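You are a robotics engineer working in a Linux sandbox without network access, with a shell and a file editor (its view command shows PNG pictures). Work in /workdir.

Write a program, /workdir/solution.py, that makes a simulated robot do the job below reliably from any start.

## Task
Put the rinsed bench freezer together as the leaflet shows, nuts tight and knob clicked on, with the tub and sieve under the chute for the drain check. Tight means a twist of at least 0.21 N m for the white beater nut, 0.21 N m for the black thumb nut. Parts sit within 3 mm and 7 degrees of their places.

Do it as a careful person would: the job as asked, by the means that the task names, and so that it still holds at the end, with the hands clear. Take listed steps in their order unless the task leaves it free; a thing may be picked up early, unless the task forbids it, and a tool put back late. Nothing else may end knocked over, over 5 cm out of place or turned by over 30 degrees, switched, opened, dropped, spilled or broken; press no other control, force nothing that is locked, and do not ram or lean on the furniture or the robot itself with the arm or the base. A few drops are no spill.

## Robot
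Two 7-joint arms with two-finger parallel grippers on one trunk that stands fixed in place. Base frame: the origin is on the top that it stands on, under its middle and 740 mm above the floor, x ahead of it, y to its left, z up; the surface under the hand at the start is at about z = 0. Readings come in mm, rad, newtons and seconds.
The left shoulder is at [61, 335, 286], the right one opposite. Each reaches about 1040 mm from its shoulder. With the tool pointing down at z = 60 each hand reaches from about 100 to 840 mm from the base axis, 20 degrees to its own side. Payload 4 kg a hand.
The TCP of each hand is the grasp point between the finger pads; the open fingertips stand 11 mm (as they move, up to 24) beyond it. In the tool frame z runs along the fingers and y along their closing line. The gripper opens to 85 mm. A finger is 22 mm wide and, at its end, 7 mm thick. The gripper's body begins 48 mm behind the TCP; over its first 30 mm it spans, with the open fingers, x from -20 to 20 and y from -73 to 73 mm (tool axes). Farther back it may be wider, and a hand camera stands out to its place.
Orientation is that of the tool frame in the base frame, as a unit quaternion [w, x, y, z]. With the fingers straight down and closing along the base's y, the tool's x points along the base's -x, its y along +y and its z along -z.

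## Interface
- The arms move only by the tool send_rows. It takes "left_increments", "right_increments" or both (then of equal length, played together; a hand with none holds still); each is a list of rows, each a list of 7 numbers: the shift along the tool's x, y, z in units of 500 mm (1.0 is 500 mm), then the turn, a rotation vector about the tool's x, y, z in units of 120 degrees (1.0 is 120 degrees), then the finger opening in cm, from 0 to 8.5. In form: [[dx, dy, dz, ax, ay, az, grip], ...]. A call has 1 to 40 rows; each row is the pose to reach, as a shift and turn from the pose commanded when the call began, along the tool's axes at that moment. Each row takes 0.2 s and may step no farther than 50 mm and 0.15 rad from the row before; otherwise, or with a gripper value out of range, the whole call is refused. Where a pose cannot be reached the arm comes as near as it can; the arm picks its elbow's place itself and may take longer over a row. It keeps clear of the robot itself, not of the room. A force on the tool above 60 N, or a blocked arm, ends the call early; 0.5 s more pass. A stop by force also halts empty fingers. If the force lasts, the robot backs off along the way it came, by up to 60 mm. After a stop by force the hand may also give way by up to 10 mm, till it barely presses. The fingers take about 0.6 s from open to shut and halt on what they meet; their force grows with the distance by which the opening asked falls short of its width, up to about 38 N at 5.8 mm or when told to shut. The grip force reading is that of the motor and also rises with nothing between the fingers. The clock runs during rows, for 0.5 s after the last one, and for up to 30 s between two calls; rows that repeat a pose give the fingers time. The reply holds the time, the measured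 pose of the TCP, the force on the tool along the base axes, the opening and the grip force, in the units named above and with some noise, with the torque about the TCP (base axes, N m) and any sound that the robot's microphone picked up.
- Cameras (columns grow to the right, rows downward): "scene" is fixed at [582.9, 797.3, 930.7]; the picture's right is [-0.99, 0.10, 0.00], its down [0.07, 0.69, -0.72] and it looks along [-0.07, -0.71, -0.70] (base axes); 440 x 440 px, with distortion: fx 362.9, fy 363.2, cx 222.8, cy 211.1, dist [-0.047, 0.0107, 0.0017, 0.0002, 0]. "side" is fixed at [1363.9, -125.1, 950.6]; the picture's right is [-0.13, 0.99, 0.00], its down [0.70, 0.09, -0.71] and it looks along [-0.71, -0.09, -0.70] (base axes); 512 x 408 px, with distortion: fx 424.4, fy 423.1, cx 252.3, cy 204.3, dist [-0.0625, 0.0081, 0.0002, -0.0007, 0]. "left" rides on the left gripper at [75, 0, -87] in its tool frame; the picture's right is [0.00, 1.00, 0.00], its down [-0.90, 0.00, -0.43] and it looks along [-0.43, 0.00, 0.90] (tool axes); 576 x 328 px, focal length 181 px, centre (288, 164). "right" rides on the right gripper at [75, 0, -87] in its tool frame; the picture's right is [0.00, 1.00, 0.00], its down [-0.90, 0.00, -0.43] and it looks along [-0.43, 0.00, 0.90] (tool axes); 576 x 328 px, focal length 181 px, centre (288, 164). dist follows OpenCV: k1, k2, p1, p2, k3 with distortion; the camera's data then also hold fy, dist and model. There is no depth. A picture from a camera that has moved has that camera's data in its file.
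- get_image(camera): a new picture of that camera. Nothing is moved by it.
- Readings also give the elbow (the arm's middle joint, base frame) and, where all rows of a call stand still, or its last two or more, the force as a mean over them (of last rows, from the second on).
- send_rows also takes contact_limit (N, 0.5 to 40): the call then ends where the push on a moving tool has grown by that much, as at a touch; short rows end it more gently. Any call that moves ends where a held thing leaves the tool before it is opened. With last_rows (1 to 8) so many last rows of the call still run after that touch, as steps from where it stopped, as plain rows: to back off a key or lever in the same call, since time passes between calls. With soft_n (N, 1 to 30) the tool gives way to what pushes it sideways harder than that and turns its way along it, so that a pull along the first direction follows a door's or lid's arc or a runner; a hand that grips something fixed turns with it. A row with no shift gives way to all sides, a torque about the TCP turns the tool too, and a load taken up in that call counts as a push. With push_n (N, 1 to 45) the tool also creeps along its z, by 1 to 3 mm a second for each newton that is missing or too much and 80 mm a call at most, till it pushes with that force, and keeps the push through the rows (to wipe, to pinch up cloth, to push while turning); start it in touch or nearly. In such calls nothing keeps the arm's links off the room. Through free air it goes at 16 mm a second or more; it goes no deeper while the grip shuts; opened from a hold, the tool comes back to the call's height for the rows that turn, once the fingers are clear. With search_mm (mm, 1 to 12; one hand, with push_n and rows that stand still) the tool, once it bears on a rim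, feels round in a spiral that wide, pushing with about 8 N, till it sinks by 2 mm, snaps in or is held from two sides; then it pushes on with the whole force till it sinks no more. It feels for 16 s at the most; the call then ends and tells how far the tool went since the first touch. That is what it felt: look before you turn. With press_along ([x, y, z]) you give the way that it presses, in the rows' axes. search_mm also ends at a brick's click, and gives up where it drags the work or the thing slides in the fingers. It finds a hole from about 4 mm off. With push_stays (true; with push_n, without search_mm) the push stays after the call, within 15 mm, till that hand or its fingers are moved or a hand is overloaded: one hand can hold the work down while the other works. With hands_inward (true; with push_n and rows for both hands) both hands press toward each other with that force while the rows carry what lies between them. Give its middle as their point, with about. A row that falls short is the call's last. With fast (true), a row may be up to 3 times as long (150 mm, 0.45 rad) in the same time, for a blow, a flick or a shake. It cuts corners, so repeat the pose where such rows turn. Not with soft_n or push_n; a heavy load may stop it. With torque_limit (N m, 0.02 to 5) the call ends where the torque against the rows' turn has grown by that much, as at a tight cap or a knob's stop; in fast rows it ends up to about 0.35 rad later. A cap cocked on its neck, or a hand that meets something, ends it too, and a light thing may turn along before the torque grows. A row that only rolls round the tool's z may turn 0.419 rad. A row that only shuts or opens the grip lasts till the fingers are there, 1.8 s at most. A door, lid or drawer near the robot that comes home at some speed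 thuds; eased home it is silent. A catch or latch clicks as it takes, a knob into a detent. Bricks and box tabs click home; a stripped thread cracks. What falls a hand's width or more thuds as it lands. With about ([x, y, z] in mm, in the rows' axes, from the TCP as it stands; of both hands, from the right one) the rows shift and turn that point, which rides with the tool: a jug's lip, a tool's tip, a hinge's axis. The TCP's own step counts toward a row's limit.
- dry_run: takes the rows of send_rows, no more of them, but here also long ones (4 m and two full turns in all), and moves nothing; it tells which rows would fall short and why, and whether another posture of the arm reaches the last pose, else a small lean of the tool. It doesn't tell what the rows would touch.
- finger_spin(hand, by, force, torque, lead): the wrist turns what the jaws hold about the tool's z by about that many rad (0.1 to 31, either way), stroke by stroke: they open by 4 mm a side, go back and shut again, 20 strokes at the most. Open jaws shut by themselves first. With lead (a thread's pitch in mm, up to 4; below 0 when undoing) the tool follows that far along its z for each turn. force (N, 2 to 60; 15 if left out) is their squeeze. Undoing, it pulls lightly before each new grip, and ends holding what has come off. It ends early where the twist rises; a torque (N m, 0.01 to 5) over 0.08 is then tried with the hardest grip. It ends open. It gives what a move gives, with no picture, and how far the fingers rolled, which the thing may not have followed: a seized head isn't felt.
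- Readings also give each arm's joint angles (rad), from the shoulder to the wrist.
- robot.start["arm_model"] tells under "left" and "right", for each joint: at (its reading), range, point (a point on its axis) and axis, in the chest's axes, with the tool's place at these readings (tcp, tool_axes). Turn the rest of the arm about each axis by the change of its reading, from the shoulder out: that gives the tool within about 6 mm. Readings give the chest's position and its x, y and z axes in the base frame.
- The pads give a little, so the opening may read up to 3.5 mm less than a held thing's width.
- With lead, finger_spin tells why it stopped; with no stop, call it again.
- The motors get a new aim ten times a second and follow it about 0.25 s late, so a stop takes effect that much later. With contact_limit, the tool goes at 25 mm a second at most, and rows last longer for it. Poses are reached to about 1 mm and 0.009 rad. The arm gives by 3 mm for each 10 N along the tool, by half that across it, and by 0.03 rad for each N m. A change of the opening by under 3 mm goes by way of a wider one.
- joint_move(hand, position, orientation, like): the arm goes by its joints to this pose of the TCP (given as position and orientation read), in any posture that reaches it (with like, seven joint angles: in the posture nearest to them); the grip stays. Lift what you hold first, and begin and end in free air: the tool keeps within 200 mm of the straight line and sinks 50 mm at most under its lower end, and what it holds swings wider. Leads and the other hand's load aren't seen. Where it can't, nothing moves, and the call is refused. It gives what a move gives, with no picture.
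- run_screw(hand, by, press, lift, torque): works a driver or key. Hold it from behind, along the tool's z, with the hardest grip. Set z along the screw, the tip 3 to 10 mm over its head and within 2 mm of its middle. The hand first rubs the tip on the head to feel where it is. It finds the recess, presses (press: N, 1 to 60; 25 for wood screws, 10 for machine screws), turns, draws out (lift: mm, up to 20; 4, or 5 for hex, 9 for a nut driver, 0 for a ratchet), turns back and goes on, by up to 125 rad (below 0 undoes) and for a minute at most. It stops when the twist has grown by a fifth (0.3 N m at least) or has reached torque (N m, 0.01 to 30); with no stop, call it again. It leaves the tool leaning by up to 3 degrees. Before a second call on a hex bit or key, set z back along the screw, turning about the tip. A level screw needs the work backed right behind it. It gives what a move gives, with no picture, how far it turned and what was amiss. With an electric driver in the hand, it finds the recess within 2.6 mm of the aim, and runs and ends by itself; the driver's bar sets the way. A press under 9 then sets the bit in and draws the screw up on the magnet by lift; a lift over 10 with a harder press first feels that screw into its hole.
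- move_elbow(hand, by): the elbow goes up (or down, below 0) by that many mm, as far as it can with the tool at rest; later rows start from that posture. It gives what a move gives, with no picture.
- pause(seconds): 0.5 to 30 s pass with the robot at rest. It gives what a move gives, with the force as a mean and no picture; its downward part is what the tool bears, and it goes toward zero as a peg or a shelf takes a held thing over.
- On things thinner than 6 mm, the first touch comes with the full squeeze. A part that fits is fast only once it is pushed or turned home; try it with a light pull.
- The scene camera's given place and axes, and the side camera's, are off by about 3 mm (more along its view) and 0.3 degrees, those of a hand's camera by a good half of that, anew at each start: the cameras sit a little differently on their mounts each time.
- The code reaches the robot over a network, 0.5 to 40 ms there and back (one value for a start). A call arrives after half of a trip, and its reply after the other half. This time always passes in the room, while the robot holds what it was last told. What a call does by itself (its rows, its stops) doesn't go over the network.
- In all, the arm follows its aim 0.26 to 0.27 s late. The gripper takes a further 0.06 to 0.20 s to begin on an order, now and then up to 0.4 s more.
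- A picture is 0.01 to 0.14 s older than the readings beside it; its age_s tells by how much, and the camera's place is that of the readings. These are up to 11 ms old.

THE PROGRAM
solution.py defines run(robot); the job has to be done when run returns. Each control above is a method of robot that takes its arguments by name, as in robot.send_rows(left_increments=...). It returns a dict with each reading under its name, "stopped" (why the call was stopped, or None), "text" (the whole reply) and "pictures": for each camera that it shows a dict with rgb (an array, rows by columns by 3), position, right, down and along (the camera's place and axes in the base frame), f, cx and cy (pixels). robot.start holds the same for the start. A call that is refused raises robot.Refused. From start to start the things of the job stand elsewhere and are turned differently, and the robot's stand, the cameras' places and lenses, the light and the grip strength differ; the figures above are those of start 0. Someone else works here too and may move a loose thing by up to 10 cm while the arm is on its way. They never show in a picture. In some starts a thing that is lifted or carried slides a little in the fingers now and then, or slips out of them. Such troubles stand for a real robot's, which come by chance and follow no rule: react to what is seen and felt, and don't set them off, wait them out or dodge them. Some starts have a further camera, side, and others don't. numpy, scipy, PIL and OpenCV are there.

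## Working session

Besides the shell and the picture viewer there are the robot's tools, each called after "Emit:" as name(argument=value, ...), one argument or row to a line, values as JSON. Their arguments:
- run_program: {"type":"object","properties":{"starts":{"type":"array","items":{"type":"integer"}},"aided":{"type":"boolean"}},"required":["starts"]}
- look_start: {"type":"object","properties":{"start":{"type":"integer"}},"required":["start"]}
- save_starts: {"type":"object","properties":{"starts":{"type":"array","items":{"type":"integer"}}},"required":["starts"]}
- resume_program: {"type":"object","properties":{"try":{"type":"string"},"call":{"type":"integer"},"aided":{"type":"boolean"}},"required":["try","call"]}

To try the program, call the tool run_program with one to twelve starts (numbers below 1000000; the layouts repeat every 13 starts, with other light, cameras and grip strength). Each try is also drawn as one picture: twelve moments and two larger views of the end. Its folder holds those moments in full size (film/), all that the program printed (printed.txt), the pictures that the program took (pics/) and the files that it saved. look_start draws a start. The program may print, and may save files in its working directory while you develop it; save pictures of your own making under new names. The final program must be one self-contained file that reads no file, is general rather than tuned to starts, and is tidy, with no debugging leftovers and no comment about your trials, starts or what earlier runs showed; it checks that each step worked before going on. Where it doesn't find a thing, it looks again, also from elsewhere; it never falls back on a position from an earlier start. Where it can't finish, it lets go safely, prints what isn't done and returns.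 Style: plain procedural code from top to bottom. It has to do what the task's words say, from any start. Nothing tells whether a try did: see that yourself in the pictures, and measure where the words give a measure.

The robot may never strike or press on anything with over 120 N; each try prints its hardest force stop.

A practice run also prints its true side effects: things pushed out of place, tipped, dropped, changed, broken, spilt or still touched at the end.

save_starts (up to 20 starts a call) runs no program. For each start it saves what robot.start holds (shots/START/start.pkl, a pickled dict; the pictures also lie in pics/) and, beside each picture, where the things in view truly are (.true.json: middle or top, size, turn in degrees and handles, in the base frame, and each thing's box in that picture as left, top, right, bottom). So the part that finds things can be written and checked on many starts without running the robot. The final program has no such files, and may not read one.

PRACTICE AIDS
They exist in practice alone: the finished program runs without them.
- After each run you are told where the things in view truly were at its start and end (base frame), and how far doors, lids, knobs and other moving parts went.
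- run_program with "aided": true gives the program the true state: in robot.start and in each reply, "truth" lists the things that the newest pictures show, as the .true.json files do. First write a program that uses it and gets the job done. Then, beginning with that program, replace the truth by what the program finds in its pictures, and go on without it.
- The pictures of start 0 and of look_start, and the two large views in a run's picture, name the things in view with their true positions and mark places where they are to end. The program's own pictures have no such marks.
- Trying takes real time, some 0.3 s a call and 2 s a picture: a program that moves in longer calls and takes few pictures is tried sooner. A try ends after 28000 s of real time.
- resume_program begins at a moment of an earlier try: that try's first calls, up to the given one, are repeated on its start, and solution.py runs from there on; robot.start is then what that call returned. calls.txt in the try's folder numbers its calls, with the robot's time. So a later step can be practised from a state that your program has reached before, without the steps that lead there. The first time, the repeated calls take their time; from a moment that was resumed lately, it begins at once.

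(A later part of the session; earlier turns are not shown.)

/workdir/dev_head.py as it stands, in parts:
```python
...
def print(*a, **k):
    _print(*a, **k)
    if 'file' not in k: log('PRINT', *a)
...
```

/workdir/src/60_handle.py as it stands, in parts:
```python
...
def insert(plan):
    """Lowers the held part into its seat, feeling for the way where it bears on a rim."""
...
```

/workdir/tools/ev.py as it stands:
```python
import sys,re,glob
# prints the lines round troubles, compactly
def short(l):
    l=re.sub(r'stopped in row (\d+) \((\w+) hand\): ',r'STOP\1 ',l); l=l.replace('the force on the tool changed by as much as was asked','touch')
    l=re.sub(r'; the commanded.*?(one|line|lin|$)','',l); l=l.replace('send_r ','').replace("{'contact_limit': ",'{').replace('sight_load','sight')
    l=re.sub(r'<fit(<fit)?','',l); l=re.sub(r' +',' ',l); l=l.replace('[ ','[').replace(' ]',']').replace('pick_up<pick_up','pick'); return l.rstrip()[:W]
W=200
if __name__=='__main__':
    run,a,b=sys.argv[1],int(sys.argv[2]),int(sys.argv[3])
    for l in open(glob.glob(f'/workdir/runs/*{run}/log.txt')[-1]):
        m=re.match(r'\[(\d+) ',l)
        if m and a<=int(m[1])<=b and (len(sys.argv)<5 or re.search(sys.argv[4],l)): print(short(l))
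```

```bash
cd /workdir; python3 tools/ev.py 015_start10 57 72; echo; python3 tools/ev.py 015_start12 57 90; echo;  python3 tools/ev.py 015_start6 57 80
```

```text
[58 91s] STOCK [('leaflet', array([216., -648., -4.])), ('rack', array([586., -504., 90.])), ('gasket', array([317., -410., -0.])), ('seal', array([526., -360., -0.])), ('beater', array([488., -468., 
[58 91s] FREEZER [355.3 -249.3 -0. 0. 0. -0.1] [354.7 -249.9 -0. 0. -0. -0.1]
[58 91s] STATE 58 survey
[58 91s] PICK gasket right lean 0 rolls 31 -2 open 29.5 16.5 [317.2 -409.6 0.] -> [355.3 -249.3 168.]
[59 126s] . travel<park<travel l [388.1 587.2 339.9] w 85.1 F [1.1 0.1 0.8]
[60 128s] . travel<pick r [241.4 -407.6 165.6] w 29.6 F [0. -0.2 0.4]
[62 130s] FIT gasket settle<pick [0.8 -0.4 0. -0. -0. -0.] 0.69 TRUE-est [1.2 -0.6 -0.] tilt 0
[63 131s] . travel<pick r [315.9 -484.1 48.1] w 29.6 F [-0.3 0.4 0.4]
[64 134s] . glide<pick r {6} [318.9 -484.1 28.3] w 29.6 F [0.6 0.2 -0.1]
[65 135s] . set_fingers<pick r [319. -484.2 28.3] w 8.5 F [-0.3 0.4 0.7]
[67 136s] FIT gasket sight<pick [2.7 0.1 -0.7 0.4 -0.8 0.4] 0.62 TRUE-est [2.3 -0.7 -0.] tilt 0
[68 137s] . pick r [319.6 -483.5 59.4] w 0.0 F [0.5 -0.2 -0.3] load [-37.6 -161.3 31.2] t0 STOP3 the held thing left the tool
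[68 137s] PRINT Trying again: the gasket has slipped out of the fingers
[69 138s] . set_fingers<recover r [319.6 -483.5 59.3] w 16.9 F [-0.1 0.6 0.1]
[70 140s] . glide<recover r {10} [318.5 -483.3 100.] w 16.9 F [-0.2 -0.4 -0.5]
[71 143s] . travel<seek r [284.4 -462.6 329.3] w 16.9 F [-0.9 -0.5 -0.2]

[58 93s] STOCK [('leaflet', array([236., -620., 5.])), ('rack', array([517., -599., 95.])), ('gasket', array([354., -427., -0.])), ('seal', array([526., -338., 0.])), ('beater', array([477., -449., 10
[58 93s] FREEZER [354.2 -249.4 -0. -0. -0. -0.] [355.2 -250. -0. -0. -0. 0.]
[58 93s] STATE 58 survey
[58 93s] PICK gasket right lean 0 rolls 2 -2 open 29.5 16.5 [354.1 -426.7 -0.] -> [354.2 -249.4 168.]
[59 128s] . travel<park<travel l [390. 589.8 342.2] w 85.2 F [0.2 0.9 0.1]
[60 132s] . travel<pick r [289.8 -388.9 206.1] w 29.7 F [0.1 -0.7 -0.1]
[62 133s] FIT gasket settle<pick [-0.5 -0.2 0. -0. -0. -0.] 0.83 TRUE-est [0.8 -0.8 -0.] tilt 0
[63 135s] . travel<pick r [318.4 -490.5 48.2] w 29.7 F [0.6 0.7 -0.4]
[64 136s] . glide<pick r {6} [317.7 -488.3 29.1] w 29.7 F [0.6 -0.5 0.6]
[65 137s] . set_fingers<pick r [317.7 -488.4 29.1] w 8.9 F [-0.6 -0.1 0.]
[67 138s] FIT gasket sight<pick [-1.4 0.1 -0.6 0. -0.9 -0.2] 0.71 TRUE-est [-1.5 0.5 -0.1] tilt 0
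[68 140s] . pick r [318.3 -487.4 59.6] w 9.0 F [-0.4 0.3 -1.1] load [0.9 -175. 30.6] t0
[69 141s] . travel<carry<insert r [318. -487.6 118.7] w 0.1 F [0.1 -0.2 0.] load [1.4 -175.3 90.6] t1 STOP3 the held thing left the tool
[69 141s] PRINT Trying again: the right hand was stopped on its way: STOP3 the held thing left the tool
[69 141s] PRINT Also: the gasket has slipped out of the fingers
[70 142s] . set_fingers<recover r [316.9 -486.8 119.7] w 16.8 F [0.3 0.3 -0.2]
[71 144s] . glide<recover r {10} [318.8 -487.5 159.4] w 16.8 F [-0.2 -0.8 -0.3]
[72 146s] . travel<seek r [282.9 -465.8 330.5] w 16.8 F [-0.3 -0.1 0.5]
[74 147s] STOCK [('gasket', array([353., -430., -0.]))]
[74 147s] PICK gasket right lean 0 rolls 3 -2 open 29.5 16.5 [353.1 -430.5 0.] -> [354.2 -249.4 168.]
[75 150s] . travel<pick r [288.5 -393.7 207.1] w 29.8 F [-0.3 0. 0.2]
[77 151s] FIT gasket settle<pick [-0.5 -0.2 0. -0. -0. -0.] 0.85 TRUE-est [0.8 0. -0.] tilt 0
[78 153s] . travel<pick r [315.6 -493.7 48.7] w 29.8 F [0.6 -1.2 -0.1]
[79 154s] . glide<pick r {6} [317.6 -493.2 28.2] w 29.8 F [-0.3 -0.9 0.8]
[80 155s] . set_fingers<pick r [317.6 -493.2 28.2] w 8.7 F [-0.1 0. 0.3]
[82 156s] FIT gasket sight<pick [-0.2 -0.3 -0.8 -0.1 -0.7 -0.] 0.72 TRUE-est [0.6 -0.3 -0.] tilt 0
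[83 158s] . pick r [316.9 -493.3 59.7] w 9.1 F [0.3 -0.4 -0.3] load [-1.5 -180.3 31.5] t0
[84 160s] . travel<carry<insert r [337.9 -465.1 241.6] w 0.1 F [-0.5 0.5 -2.5] load [-4. -150.6 200.1] t11 STOP10 the arm was blocked stops so far: 1
[84 160s] PRINT Trying again: the right hand was stopped on its way: STOP10 the arm was blocked
[84 160s] PRINT Also: the gasket has slipped out of the fingers
[85 161s] . set_fingers<recover r [337.5 -466.1 242.1] w 16.9 F [0.5 0.3 0.] stops so far: 1
[86 163s] . glide<recover r {10} [336.6 -465.8 282.1] w 16.9 F [0.7 1.1 -0.6] stops so far: 1
[87 165s] . travel<seek r [294.4 -444.3 330.3] w 16.9 F [0.2 -0.4 0.1] stops so far: 1
[89 166s] STOCK [('gasket', None)]
[90 168s] . travel<seek r [348.6 -385. 330.4] w 16.9 F [0.2 0.5 -0.7] stops so far: 1

[58 94s] STOCK [('leaflet', array([196., -648., -4.])), ('rack', array([557., -558., 89.])), ('gasket', array([322., -433., -0.])), ('seal', array([486., -544., -0.])), ('beater', array([513., -417., 
[58 94s] FREEZER [355.6 -249.5 -0. -0. 0. -0.] [355. -250.4 -0. -0. -0. -0.1]
[58 94s] STATE 58 survey
[58 94s] PICK gasket right lean 0 rolls 21 -2 open 29.5 16.5 [321.7 -432.8 0.] -> [355.6 -249.5 168.]
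[59 129s] . travel<park<travel l [392.5 590.8 334.9] w 85.0 F [-0.2 0.4 0.3]
[60 131s] . travel<pick r [248.6 -412.7 166.6] w 29.8 F [0.2 0.2 -0.3]
[62 132s] FIT gasket settle<pick [-0.2 -0.2 0. -0. -0. -0.] 0.83 TRUE-est [-0.6 -0.5 -0.] tilt 0
[63 134s] . travel<pick r [301.9 -502.1 49.5] w 29.8 F [-0.6 0.1 -0.3]
[64 135s] . glide<pick r {6} [304. -503.4 29.] w 29.8 F [0.1 0.1 0.1]
[65 137s] . set_fingers<pick r [303.9 -503.3 29.] w 7.3 F [-0.1 -0.1 -0.1]
[67 138s] FIT gasket sight<pick [1.3 -0.2 -0.1 0.1 -0.6 0.2] 0.64 TRUE-est [0.4 -0.4 -0.1] tilt 0
[68 139s] . pick r [303.3 -503.4 59.7] w 7.3 F [0.1 0. -0.6] load [-34.5 -183.3 30.4] t0
[69 141s] . travel<carry<insert r [330. -493.1 251.3] w 7.3 F [-0.8 -2.5 0.] load [-22.1 -178. 208.3] t12 STOP9 the arm was blocked stops so far: 1
[69 141s] PRINT Trying again: the right hand was stopped on its way: STOP9 the arm was blocked
[70 144s] . travel<carry<set_down r [303. -504.2 57.5] w 7.3 F [0.1 -1.5 -0.7] load [-34.5 -183.9 28.9] t0 stops so far: 1
[72 145s] FIT gasket sight<carry<set_down [1. 0.1 -0.3 1. -0.9 0.1] 0.35 TRUE-est [0.8 -2.7 20.1] tilt 18
[73 147s] . glide<set_down<recover r {4} [303.6 -502. 33.] w 0.1 F [0.6 -1.1 3.8] load [-33. -182. 4.6] t0 STOP1 touch stops so far: 1
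[73 147s] PRINT Also: the gasket has slipped out of the fingers
[74 148s] . set_fingers<recover r [303.1 -501.6 33.8] w 16.9 F [-0.7 0.7 2.8] stops so far: 1
[75 150s] . glide<recover r {10} [303.1 -502.4 72.3] w 16.9 F [0.1 0.8 0.2] stops so far: 1
[76 153s] . travel<seek r [272.7 -478.3 329.2] w 16.9 F [-0.4 0.3 -0.2] stops so far: 1
[78 154s] STOCK [('gasket', array([322., -447., -0.]))]
[78 154s] PICK gasket right lean 0 rolls 9 -2 open 29.5 16.5 [321.5 -447.3 0.] -> [355.6 -249.5 168.]
[79 156s] . travel<pick r [256.1 -410.3 163.3] w 30.1 F [-0.3 -0.1 0.5] stops so far: 1
```

```bash
cd /workdir; python3 tools/ev.py 015_start18 120 142 | grep -v glide; python3 tools/ev.py 015_start18 220 290 'STOCK|travel<carry|PICK|pick r'; echo; python3 tools/ev.py 015_start8 112 124 'STOCK|travel<carry|PICK|pick r'; echo; python3 tools/ev.py 015_start9 112 124 'STOCK|travel<carry|PICK|pick r';  python3 tools/ev.py 015_start9 200 224 'STOCK|travel<carry|PICK|pick r'; python3 tools/ev.py 015_start9 344 356 'STOCK|travel<carry|PICK|pick r'; echo; grep -B8 -A6 -m1 "sieve has slipped" runs/015_start14/log.txt | python3 -c "
import sys; sys.path.insert(0,'tools'); from ev import short
for l in sys.stdin: print(short(l))"
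```

```text
[121 206s] FIT seal inspect [-0.6 -0.1 -1.2 0.1 0.3 0.] 0.6 TRUE-est [-0.8 0.2 0.] tilt 0
[121 206s] STATE 121 seal
[121 206s] PICK beater right lean 0 rolls 12 75 open 48.8 35.8 [495.2 -560.2 0.] -> [355.8 -250.2 98.]
[122 210s] . travel<pick r [423.2 -540.2 100.4] w 49.3 F [-0.4 -0.4 0.]
[124 211s] FIT beater settle<pick [-0.5 -0.1 0. 0. 0. 0.3] 0.78 TRUE-est [-0.7 0.2 -0.] tilt 0 yaw 0
[125 213s] . travel<pick r [495.4 -560.4 89.9] w 49.3 F [1.1 0.1 -0.1]
[127 216s] . set_fingers<pick r [495.6 -560.2 55.6] w 26.9 F [0.2 0.4 -0.2]
[129 217s] FIT beater sight<pick [-0.1 0.2 -0.2 0. -0.3 0.1] 0.78 TRUE-est [-0.7 0.3 -0.] tilt 0 yaw 0
[130 218s] . pick r [495.3 -560.4 85.9] w 26.9 F [0.3 0.3 -2.7] load [139.5 -310.4 30.3] t0
[131 221s] . travel<carry<insert r [441.5 -349.3 248.7] w 0.1 F [-0.1 -0.4 0.8] load [86. -99.2 193.1] t0 STOP12 the held thing left the tool heard: thud
[131 221s] PRINT Trying again: the right hand was stopped on its way: STOP12 the held thing left the tool
[131 221s] PRINT Also: the beater has slipped out of the fingers
[132 222s] . set_fingers<recover r [442.2 -350.8 248.] w 36.1 F [-0.2 0. 0.3]
[134 227s] . travel<seek r [381.4 -346.4 330.2] w 36.1 F [-1.1 -0.3 0.5]
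[136 228s] STOCK [('beater', array([488., -436., 21.]))]
[136 228s] PICK beater right lean 0 rolls 35 75 open 48.8 35.8 [488.4 -436.1 0.] -> [355.8 -250.2 98.]
[137 231s] . travel<pick r [417.7 -462.3 99.5] w 48.6 F [0.6 0.5 0.9]
[139 232s] FIT beater settle<pick [0.1 0. 0. -0. -0. 0.2] 0.77 TRUE-est [-0.3 0.1 -0.] tilt 0 yaw -0
[140 234s] . travel<pick r [486.9 -436.3 88.6] w 48.6 F [0.5 -0.2 0.]
[142 237s] . set_fingers<pick r [488.1 -436. 57.1] w 26.8 F [0.1 -0.8 -0.7]
[223 359s] . travel<carry<insert r [480.6 -527.9 124.] w 0.1 F [1.8 0.9 1.6] load [110.9 -311.6 92.7] t0 STOP9 the held thing left the tool
[228 365s] STOCK [('lid', array([452., -640., -49.]))]
[228 365s] PICK lid right lean 0 rolls -44 43 open 64 51 [451.5 -639.7 0.] -> [355.8 -250.2 178.]
[236 377s] STOCK [('lid', array([357., -640., -48.]))]
[236 377s] PICK lid right lean 0 rolls -37 43 open 64 51 [356.8 -639.8 -0.] -> [355.8 -250.2 178.]
[246 392s] . travel<carry<insert r [404.9 -419.2 240.7] w 0.2 F [-0.2 0. 0.3] load [59.7 -204.4 210.4] t0 STOP12 the held thing left the tool
[251 397s] STOCK [('lid', array([397., -515., -15.]))]
[251 397s] PICK lid right lean 0 rolls -22 43 open 64 51 [397.4 -514.9 0.] -> [355.8 -250.2 178.]
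[261 413s] . travel<carry<insert r [318.5 -251.2 248.1] w 40.9 F [0.1 0.2 -2.] load [-0.7 -1.1 216.8] t0
[270 422s] PICK black nut 1 right lean 0 rolls 6 2 open 49.6 36.6 [473.3 239. 0.] -> [375.5 -159.2 189.6]
[280 437s] . travel<carry<insert r [412. -105.7 238.1] w 0.2 F [0. 0.8 0.5] load [56.2 144.5 209.8] t1 STOP14 the held thing left the tool heard: thud
[285 443s] STOCK [('black nut 1', array([458., 12., 0.]))]
[285 443s] PICK black nut 1 right lean 0 rolls -26 2 open 49.6 36.6 [457.5 11.7 -0.] -> [375.5 -159.2 189.6]

[117 206s] . travel<carry<insert r [472.7 -405.3 233.9] w 0.0 F [0.5 -1. 0.3] load [115.5 -152.3 175.6] t1 STOP7 the held thing left the tool
[122 212s] STOCK [('beater', array([480., -411., 117.]))]
[122 212s] PICK beater right lean 10 rolls -46 65 open 48.8 35.8 [479.8 -411.3 0.] -> [356. -250.1 98.]

[116 207s] . travel<carry<insert r [463.9 -365.5 241.] w 0.0 F [-0.3 0.4 -0.5] load [112. -115.2 184.6] t0 STOP10 the held thing left the tool heard: thud
[121 212s] STOCK [('beater', array([530., -530., 0.]))]
[121 212s] PICK beater right lean 0 rolls 23 75 open 48.8 35.8 [529.7 -530.1 0.] -> [354.8 -250. 98.]
[208 345s] . travel<carry<insert r [443.2 -596.7 160.3] w 0.1 F [1.2 1.8 1.3] load [106.4 -313.8 129.5] t0 STOP7 the held thing left the tool
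[213 352s] STOCK [('lid', array([384., -717., 169.]))]
[213 352s] PICK lid right lean 0 rolls 72 -77 open 64 51 [383.7 -717. 0.] -> [354.8 -250. 178.]
[221 363s] STOCK [('lid', array([324., -686., 169.]))]
[221 363s] PICK lid right lean 0 rolls 76 -77 open 64 51 [323.9 -686.4 0.] -> [354.8 -250. 178.]
[349 551s] . travel<carry<insert r [550.2 -409.2 212.6] w 0.0 F [-0.2 1.8 0.5] load [195. -158.8 111.6] t0 STOP14 the held thing left the tool heard: thud
[354 557s] STOCK [('rack', array([562., -583., 84.])), ('gate', array([560., -581., 84.]))]
[354 557s] PICK gate right lean 0 rolls -70 79 open 34 18 [559.9 -581. 8.] -> [467.8 -250.1 90.]

[400 630s] PICK sieve right lean 0 rolls 51 73 open 35.6 22.6 [405.7 -76.6 0.] -> [546.8 -250.7 35.]
[401 634s] . travel<pick r [411.2 -150.8 246.2] w 35.9 F [0.1 0.2 -0.2]
[403 635s] FIT sieve settle<pick [-0.1 -0.7 -0. 0. -0. 0.4] 0.8 TRUE-est [-0.5 0.2 0.5] tilt 0 yaw -1
[404 638s] . travel<pick r [401.3 -11.1 72.1] w 35.9 F [-0.6 0.3 -0.1]
[405 639s] . glide<pick r {6} [400.3 -11.3 47.4] w 35.9 F [-0.6 0.2 -0.3]
[406 640s] . set_fingers<pick r [400.3 -11.4 47.5] w 14.1 F [-1.1 0.4 0.1]
[408 641s] FIT sieve sight<pick [-0.2 0. 0. 0. 1.3 0.1] 0.86 TRUE-est [0.1 0.3 0.5] tilt 0 yaw 0
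[409 642s] . pick r [401. -11.4 77.7] w 0.1 F [-0.1 0.5 0.9] load [51.3 174.1 30.] t0
[409 642s] PRINT Trying again: the sieve has slipped out of the fingers
[410 643s] . set_fingers<recover r [400.3 -12.2 77.5] w 22.7 F [0.4 0. -0.3]
[411 645s] . glide<recover r {10} [398.4 -11.6 117.5] w 22.7 F [-1.4 -0.3 -0.2]
[412 648s] . travel<seek r [356.3 -51.5 329.6] w 22.7 F [0.7 0.7 0.5]
[414 649s] STOCK [('sieve', array([407., -74., 95.]))]
[414 649s] PICK sieve right lean 0 rolls 52 73 open 35.6 22.6 [406.5 -74.2 0.] -> [546.8 -250.7 35.]
[415 652s] . travel<pick r [413.1 -148.6 246.5] w 35.9 F [1.3 0. -0.5]
```

```bash
cd /workdir && ls && wc -l src/* && cat mk.sh opt.py && cat src/10_shapes.py src/20_motion.py
```

```text
__pycache__
dev_head.py
ex1.py
ex2.py
ex3.py
ex4.py
ex5.py
ex6.py
ex7.py
ex7a.py
ex7b.py
ex7c.py
mk.sh
opt.py
pics
runs
shots
solution.py
src
start0
tools
v004.pkl
v005.pkl
v007.pkl
v008.pkl
view
w004.pkl
w007.pkl
wall.pkl
  215 src/10_shapes.py
  213 src/20_motion.py
  162 src/30_vision.py
  174 src/35_find.py
  182 src/40_plan.py
  111 src/50_survey.py
  250 src/60_handle.py
   16 src/70_run.py
 1323 total
#!/bin/bash
cd /workdir; cat src/[0-8]*.py dev_head.py "$@" > solution.py; python3 -m py_compile solution.py
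SKIP_SPIN = True
"""Puts the bench freezer together in the leaflet's order.

Lengths are in mm and angles in degrees. A pose is a 4 x 4 matrix in the base frame. Every thing has
its own frame, with the origin under its middle and z up; the freezer's lies under the barrel's
axis, with x toward the outlet.
"""
import cv2
import numpy as np
from scipy.spatial.transform import Rotation

# ---------------------------------------------------------------- poses

inv = np.linalg.inv
norm = np.linalg.norm


def at(x=0.0, y=0.0, z=0.0, yaw=0.0):
    return moved([x, y, z, 0, 0, yaw])


def moved(step):
    """The pose that shifts by step[:3] and turns by the rotation vector step[3:]."""
    pose = np.eye(4)
    pose[:3, :3] = Rotation.from_rotvec(step[3:], degrees=True).as_matrix()
    pose[:3, 3] = step[:3]
    return pose


def step_of(pose):
    return np.r_[pose[:3, 3], Rotation.from_matrix(pose[:3, :3]).as_rotvec(degrees=True)]


def gap(first, second):
    """Distance and angle between two poses."""
    step = step_of(inv(first) @ second)
    return norm(step[:3]), norm(step[3:])


def apply(pose, points):
    return np.asarray(points, float) @ pose[:3, :3].T + pose[:3, 3]


def yaw_of(pose):
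    return np.degrees(np.arctan2(pose[1, 0], pose[0, 0]))


def tilt_of(pose):
    return np.degrees(np.arccos(min(1.0, pose[2, 2])))


def wrap(angle):
    return (angle + 180) % 360 - 180


def raised(pose, height):
    return at(z=height) @ pose


def backed(pose, distance):
    """A tool pose drawn back along the fingers."""
    return pose @ at(z=-distance)


DOWN = np.diag([1.0, -1, -1, 1])  # fingers down, the hand's camera toward +x

# ---------------------------------------------------------------- shapes
# A shape is a list of upright prisms, solid or hollow. Each says which of its edges show in a
# picture: none, those of its top, or all.

NONE, TOP, ALL = 0, 1, 2
SOLID = 1000.0


def box(x0, x1, y0, y1, z0, z1, edges=ALL, wall=SOLID):
    return [(x0 + x1) / 2, (y0 + y1) / 2, abs(x1 - x0) / 2, abs(y1 - y0) / 2, 0, wall, z0, z1, edges]


def disc(radius, z0, z1, edges=ALL, bore=0, x=0, y=0):
    return [x, y, 0, 0, radius, radius - bore if bore else SOLID, z0, z1, edges]


def pair(prism, axis):
    """A prism and its mirror image along x or y."""
    other = list(prism)
    other['xy'.index(axis)] *= -1
    return [prism, other]


SHAPES = {name: np.array(prisms, float) for name, prisms in {
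    'freezer': [
        box(-148.4, 94.4, -110.1, 110.1, 0, 167.8, TOP, wall=15),
        box(-138.8, -93.2, -94.7, 94.7, 167.8, 168.7, TOP),  # label
        box(-145, -63, -105, 105, 0, 167.8, NONE), box(63, 90, -105, 105, 0, 167.8, NONE),
        *pair(box(-65, 65, 63, 105, 0, 167.8, NONE), 'y'), disc(90, 0, 167.8, NONE, bore=63),
        disc(67.5, 167.8, 176.3, TOP, bore=62.7),  # neck
        disc(63, 0, 95, NONE), disc(6, 95, 162, NONE),  # floor and shaft
        *pair(disc(4, 167.8, 200, NONE, x=19.7, y=91), 'y'),  # studs
        box(94, 121, -27, 27, 85, 149.5, NONE),  # gate guide
        *pair(box(94, 138, 25, 39.5, 74, 82, NONE), 'y'),
        *pair(disc(2.5, 82, 100.5, NONE, x=131.2, y=32), 'y'),  # chute pins
        box(94, 251.7, -75, 75, 0, 5.5, NONE)],
    'seal': [disc(12.6, 0, 12, bore=8.3)],
    'gasket': [disc(77, 0, 10, bore=68.8)],
    'beater': [
        box(-11.1, 11.1, -13.4, 13.4, 0, 52, TOP, wall=6.6),
        *pair(box(33.9, 50.1, -7.4, 7.4, 10, 40, TOP, wall=3.3), 'x'),
        *pair(box(11, 34, -2, 2, 10, 36, NONE), 'x'), *pair(box(-2, 2, 13, 53.7, 10, 24, TOP), 'y')],
    'scraper': [
        box(-12.3, 4.3, -6, 6, 46, 66.5), box(-12, -2, -3.7, 3.7, 0, 46),
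        box(-2, 12.3, -1.5, 1.5, 0, 46, NONE)],
    'rack': [
        box(-144, 35, -25, 25, 0, 8, TOP), box(-25, 25, -7, 7, 8, 29, NONE),
        box(-80.4, -46.4, -9.5, 9.5, 8, 29, NONE), box(-134.4, -100.4, -9.5, 9.5, 8, 29, NONE)],
    'gate': [box(-20.5, 20.5, -3, 3, 0, 76), box(-20.5, 20.5, -6, 6, 76, 88), disc(5, 88, 100, TOP)],
    'white nut': [disc(13.7, 0, 18, bore=3.2)],
    'black nut': [disc(13.6, 0, 18, bore=4)],
    'knob': [disc(12.8, 0, 23)],
    'lid': [
        disc(78.1, 0, 6), *pair(disc(14, 0, 6, bore=4.55, x=91.1, y=-20), 'x'),
        *pair(box(70, 86, -31, -9, 0, 6, NONE), 'x'), disc(21.5, 6, 24, bore=18.8, y=36.6)],
    'hopper': [disc(29.2, 28, 58, TOP, bore=25.2), disc(24, 18, 28, NONE), disc(18, 0, 18, NONE)],
    'guard': [disc(25, 0, 5, TOP, bore=18.6), disc(5.5, 0, 22, TOP)],
    'cover': [disc(29.4, 3, 8), disc(8, 8, 26, NONE), disc(24, 0, 3, NONE)],
    'pan': [
        box(-52.2, 52.2, -62.1, 62.1, 0, 20, wall=3), disc(41.9, 3, 9.4, TOP, bore=38.9),
        box(-50, 50, -60, 60, 0, 3, NONE)],
    'tub': [
        disc(46.1, 48, 53.1, TOP, bore=41.7), disc(43.5, 38, 48, NONE, bore=40),
        disc(41.5, 22, 38, NONE, bore=38), disc(39, 0, 22, NONE)],
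    'sieve': [
        disc(48.5, 28, 31.4, TOP, bore=39.7), disc(40, 18, 28, NONE, bore=39), disc(33, 0, 18, NONE),
        box(48, 117.6, -6.7, 6.7, 28, 35)],
    'chute': [
        *pair(disc(7.15, 11, 26, bore=3.15, x=32, y=16.3), 'x'),
        *pair(box(19.9, 23, -11.7, 25.2, 8, 27.7, TOP), 'x'),
        *pair(box(19.9, 23, -24, -11.7, 0, 22, NONE), 'x'), box(-20, 20, -24, 25, 0, 10, NONE)],
    'leaflet': [box(-16 * k - 16, -16 * k, -212, 212, 0, 30 * k + 30, NONE) for k in range(9)],
    'stand': [disc(58, 0, 110, NONE), box(-130, 35, -35, 35, 0, 130, NONE), disc(30, 0, 900, NONE, x=-95)],
}.items()}


def kind_of(name):
    return name.rstrip(' 12')


def shape_of(name):
    return SHAPES[kind_of(name)]


def tip_of(opening):
    """How far the fingertips stand beyond the TCP."""
    return np.sqrt(57.5 ** 2 - (opening / 2 - 5.5) ** 2) - 33


def hand_shape(opening):
    """The gripper and wrist in the tool frame; the fingers come first."""
    tip, inner = tip_of(opening), opening / 2
    knuckle = 64 + opening / 8
    middle = (inner + 32 + knuckle) / 2
    return np.array([
        *pair(box(-11, 11, inner, inner + 7.5, tip - 38, tip), 'y'),
        *pair(box(-11, 11, inner + 7, inner + 12.5, tip - 41, tip - 4), 'y'),
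        *pair(box(-14, 14, inner, inner + 32, tip - 56, tip - 42), 'y'),
        *pair(box(-18, 18, inner / 2, middle, tip - 76, tip - 56), 'y'),
        box(-20, 20, -knuckle, knuckle, -95, tip - 76), box(-19, 19, -26, 26, -95, -48),
        box(-56, -30, -19, 19, -122, -84), box(40, 101, -17, 17, -122, -82),
        box(30, 82, -48, 48, -168, -133), disc(40, -200, -100), disc(47, -340, -270)])


def side_distance(shape, points):
    """Distance, seen from above, of each point to each prism; below 0 inside."""
    q = np.abs(points[..., None, :2] - shape[:, :2]) - shape[:, 2:4]
    x, y = q[..., 0], q[..., 1]
    side = np.hypot(np.maximum(x, 0), np.maximum(y, 0)) + np.minimum(np.maximum(x, y), 0) - shape[:, 4]
    return np.maximum(side, -side - shape[:, 5])


def distance(shape, points):
    """Distance of each point to a shape; below 0 inside."""
    side = side_distance(shape, points)
    up = np.maximum(shape[:, 6] - points[..., None, 2], points[..., None, 2] - shape[:, 7])
    return (np.hypot(np.maximum(side, 0), np.maximum(up, 0)) + np.minimum(np.maximum(side, up), 0)).min(-1)


def segment(start, end, spacing, margin):
    """Rows of point and direction along a straight edge."""
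    start, end = np.array(start, float), np.array(end, float)
    length = norm(end - start)
    margin = min(margin, length / 2)
    along = np.linspace(margin, length - margin, int((length - 2 * margin) / spacing) + 2)[:, None]
    way = (end - start) / length
    return np.c_[start + along * way, np.tile(way, (len(along), 1))]


def outline(prism, inset, z, spacing, margin=0.0):
    """Rows of point and direction round a prism at the height z."""
    x, y, half_x, half_y, radius = prism[:5]
    if radius:
        radius = radius - inset
        turn = np.linspace(0, 2 * np.pi, max(10, int(6.3 * radius / spacing)), endpoint=False)
        cos, sin = np.cos(turn), np.sin(turn)
        return np.c_[x + radius * cos, y + radius * sin, z + 0 * turn, -sin, cos, 0 * turn]
    corners = [(x + i * (half_x - inset), y + j * (half_y - inset), z)
               for i, j in ((-1, -1), (1, -1), (1, 1), (-1, 1))]
    return np.vstack([segment(corners[k - 1], corners[k], spacing, margin) for k in range(4)])


def hull_points(shape, spacing):
    return np.vstack([outline(prism, 0, z, spacing)[:, :3] for prism in shape for z in prism[6:8]])


def radius_of(shape):
    return (norm(np.abs(shape[:, :2]) + shape[:, 2:4], axis=1) + shape[:, 4]).max()


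# ---------------------------------------------------------------- the arms

HANDS = ('right', 'left')
OPEN = 85.0
CAMERA = (75, 0, -87)  # its place in the tool frame
WRIST = 310.0  # from the TCP back to the wrist's bend
NEAR, FAR = 275.0, 724.0  # what the arm spans well from shoulder to wrist
ROLL = 150.0  # how far the camera's side may be turned from the arm's heading

job = {}  # the robot and its newest readings
aims = {}  # hand: the commanded pose
openings = {}  # hand: the commanded opening
places = {}  # thing: its pose, for all that are not in a hand
held = {}  # hand: the thing in it and that thing's pose in the tool frame


class Trouble(Exception):
    """A step went wrong."""


def call(control, **arguments):
    reply = getattr(job['robot'], control)(**arguments)
    job.update(reply)
    job['snapped'] = job.get('snapped') or 'snap' in reply['text']
    return reply


def tool(hand):
    w, x, y, z = job[hand + '_orientation']
    pose = at(*job[hand + '_position'])
    pose[:3, :3] = Rotation.from_quat([x, y, z, w]).as_matrix()
    return pose


def width(hand):
    return job[hand + '_width']


def shoulder(hand):
    points = job['arm_model'][hand]['point']
    return np.r_[points[0][:2], points[1][2]] + job['chest position']


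def heading(hand, point):
    way = np.asarray(point)[:2] - shoulder(hand)[:2]
    return np.degrees(np.arctan2(way[1], way[0]))


def wrist_of(pose):
    return apply(pose, [0, 0, -WRIST])


def roll_of(hand, pose):
    """How far the camera's side of the hand is turned from the arm's heading."""
    return wrap(np.degrees(np.arctan2(pose[0, 1], -pose[1, 1])) - heading(hand, wrist_of(pose)))


def strain(hand, pose):
    """By how many mm a pose lies outside of what the arm spans well; below 0 inside."""
    way = wrist_of(pose) - shoulder(hand)
    return max(norm(way) - FAR, NEAR - norm(way), 200 - norm(way[:2]))


def within_reach(hand, pose):
    """The pose, leaned about the TCP as far as the arm needs to get there."""
    way = wrist_of(pose) - shoulder(hand)
    axis = np.array([way[1], -way[0], 0]) / norm(way[:2]) * (1 if norm(way[:2]) > 350 else -1)
    pose = pose.copy()
    for _ in range(45):
        if strain(hand, pose) <= 0:
            break
        pose[:3, :3] = moved(np.r_[0, 0, 0, axis])[:3, :3] @ pose[:3, :3]
    return pose


def rows_along(start, poses, step):
    """Poses one row apart that lead from start through the given ones."""
    rows = []
    for pose in poses:
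        change = step_of(inv(start) @ pose)
        count = int(max(norm(change[:3]) / step, norm(change[3:]) / 8.4)) + 1
        rows += [start @ moved(change * k / count) for k in range(1, count + 1)]
        start = pose
    return rows


def increments(hand, rows):
    units = np.array([500, 500, 500, 120, 120, 120])
    return {hand + '_increments': [
        [*map(float, step_of(inv(aims[hand]) @ row) / units), float(openings[hand]) / 10] for row in rows]}


def move(hand, *poses, step=48.0, **options):
    """Goes through the poses in straight lines. Returns why it ended early, or None."""
    rows = rows_along(aims[hand], poses, step)
    for first in range(0, len(rows), 40):
        batch = rows[first:first + 40]
        reply = call('send_rows', **increments(hand, batch), **options)
        ended = reply['stopped'] or ('out of reach' if 'out of reach' in reply['text'] else None)
        off, turned = gap(tool(hand), batch[-1])
        aims[hand] = tool(hand) if ended or off > 2.5 or turned > 1 else batch[-1]
        if ended:
            return ended
    return None


def set_fingers(hand, opening):
    openings[hand] = opening
    call('send_rows', **increments(hand, [aims[hand]]))


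def plain_posture(hand, pose):
    """Joint angles for about this pose, with the elbow straight over the line to the wrist."""
    way = wrist_of(pose) - shoulder(hand)
    upper, lower, span = 421.0, 314.0, np.clip(norm(way), 250, 733)
    elbow = np.pi - np.arccos((upper ** 2 + lower ** 2 - span ** 2) / (2 * upper * lower))
    lift = np.arctan2(norm(way[:2]), way[2]) - np.arcsin(lower * np.sin(elbow) / span)
    sign = 1 if hand == 'right' else -1
    return [float(angle) for angle in (
        sign * np.arctan2(way[1], way[0]), lift, 0, elbow, 0, np.pi - lift - elbow,
        sign * np.radians(roll_of(hand, pose)))]


def straighten(hand, pose):
    """Brings the arm to a pose in free air by its joints, in the plain posture."""
    x, y, z, w = map(float, Rotation.from_matrix(pose[:3, :3]).as_quat())
    try:
        call('joint_move', hand=hand, position=[*map(float, pose[:3, 3])], orientation=[w, x, y, z],
             like=plain_posture(hand, pose))
    except job['robot'].Refused as refusal:
        print(f'The {hand} arm keeps its posture: {refusal}')
    aims[hand] = tool(hand)


def body_points(hand):
    """Points on the hand and on what it holds, in the tool frame."""
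    points = hull_points(hand_shape(width(hand) if hand in held else openings[hand]), 16)
    if hand in held:
        name, grip = held[hand]
        points = np.vstack([points, apply(grip, hull_points(shape_of(name), 12))])
    return points


def lift_needed(points, margin):
    """How far points must rise to pass over the table and all on it with this margin."""
    lift = margin - points[:, 2].min()
    for name, pose in places.items():
        shape = shape_of(name)
        local = apply(inv(pose), points)
        local = local[norm(local[:, :2], axis=1) < radius_of(shape) + margin]
        over = side_distance(shape, local) < margin
        if over.any():
            lift = max(lift, (shape[:, 7] - local[:, 2:])[over].max() + margin)
    return lift


def route(hand, goal, margin=16.0):
    """Poses that swing the hand round its shoulder to the goal, no higher than is safe."""
    centre = shoulder(hand)
    ends, leans = [], []
    for pose in (aims[hand], goal):
        yaw = heading(hand, wrist_of(pose)) + roll_of(hand, pose)
        ends.append([norm(pose[:2, 3] - centre[:2]), heading(hand, pose[:3, 3]), pose[2, 3], yaw])
        leans.append(step_of(inv(at(*pose[:3, 3], yaw) @ DOWN) @ pose))
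    first, last = np.array(ends)
    change = np.abs(last - first)
    length = np.hypot(change[0], np.radians(change[1]) * max(first[0], last[0]))
    count = int(max(np.hypot(length, change[2]) / 40, np.hypot(change[3], norm(leans[1] - leans[0])) / 7.5)) + 1
    points = body_points(hand)
    poses, lifts = [], []
    for share in np.linspace(0, 1, 2 * count + 1):
        radius, head, z, yaw = first + (last - first) * share
        x, y = centre[:2] + radius * np.array([np.cos(np.radians(head)), np.sin(np.radians(head))])
        poses.append(at(x, y, z, yaw) @ DOWN @ moved(leans[0] + (leans[1] - leans[0]) * share))
        lifts.append(max(0, lift_needed(apply(within_reach(hand, poses[-1]), points), margin)))
    heights = np.array([pose[2, 3] for pose in poses]) + lifts
    apart = np.abs(np.subtract.outer(range(len(poses)), range(len(poses))))
    heights = (heights - 12 * np.maximum(apart - 2, 0)).max(1)
    poses = [within_reach(hand, raised(pose, height - pose[2, 3])) for pose, height in zip(poses, heights)]
    return [pose for pose in poses[::2] if gap(pose, aims[hand])[0] > 1 or gap(pose, aims[hand])[1] > 1]


def park(hand):
    """Takes the hand out of the other one's way."""
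    side = -1 if hand == 'right' else 1
    x, y = shoulder(hand)[:2] + [330, side * 260]
    travel(hand, at(x, y, 340, side * 38) @ DOWN)


def travel(hand, goal):
    """Takes the hand through free air to the goal."""
    other = HANDS[hand == 'right']
    side = -1 if other == 'right' else 1
    if side * (tool(other)[1, 3] - goal[1, 3]) < 330 and side * tool(other)[1, 3] < 500:
        park(other)
    for _ in range(3):
        poses = route(hand, goal)
        if not poses or gap(poses[-1], goal)[0] > 0.01 or gap(poses[-1], goal)[1] > 0.01:
            poses.append(goal)
        ended = move(hand, *poses)
        if ended not in (None, 'out of reach'):
            raise Trouble(f'the {hand} hand was stopped on its way: {ended}')
        twisted = abs(job[hand + '_joint angles'][2]) > 0.9
        if not ended and not twisted:
            return
        lift = lift_needed(apply(tool(hand), body_points(hand)), 60)
        if lift > 0:
            move(hand, within_reach(hand, raised(aims[hand], lift)))
        straighten(hand, within_reach(hand, aims[hand]))
    if gap(tool(hand), goal)[0] > 5 and move(hand, *route(hand, goal), goal):
        raise Trouble(f'the {hand} hand does not get to {goal[:3, 3].round()}')
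```

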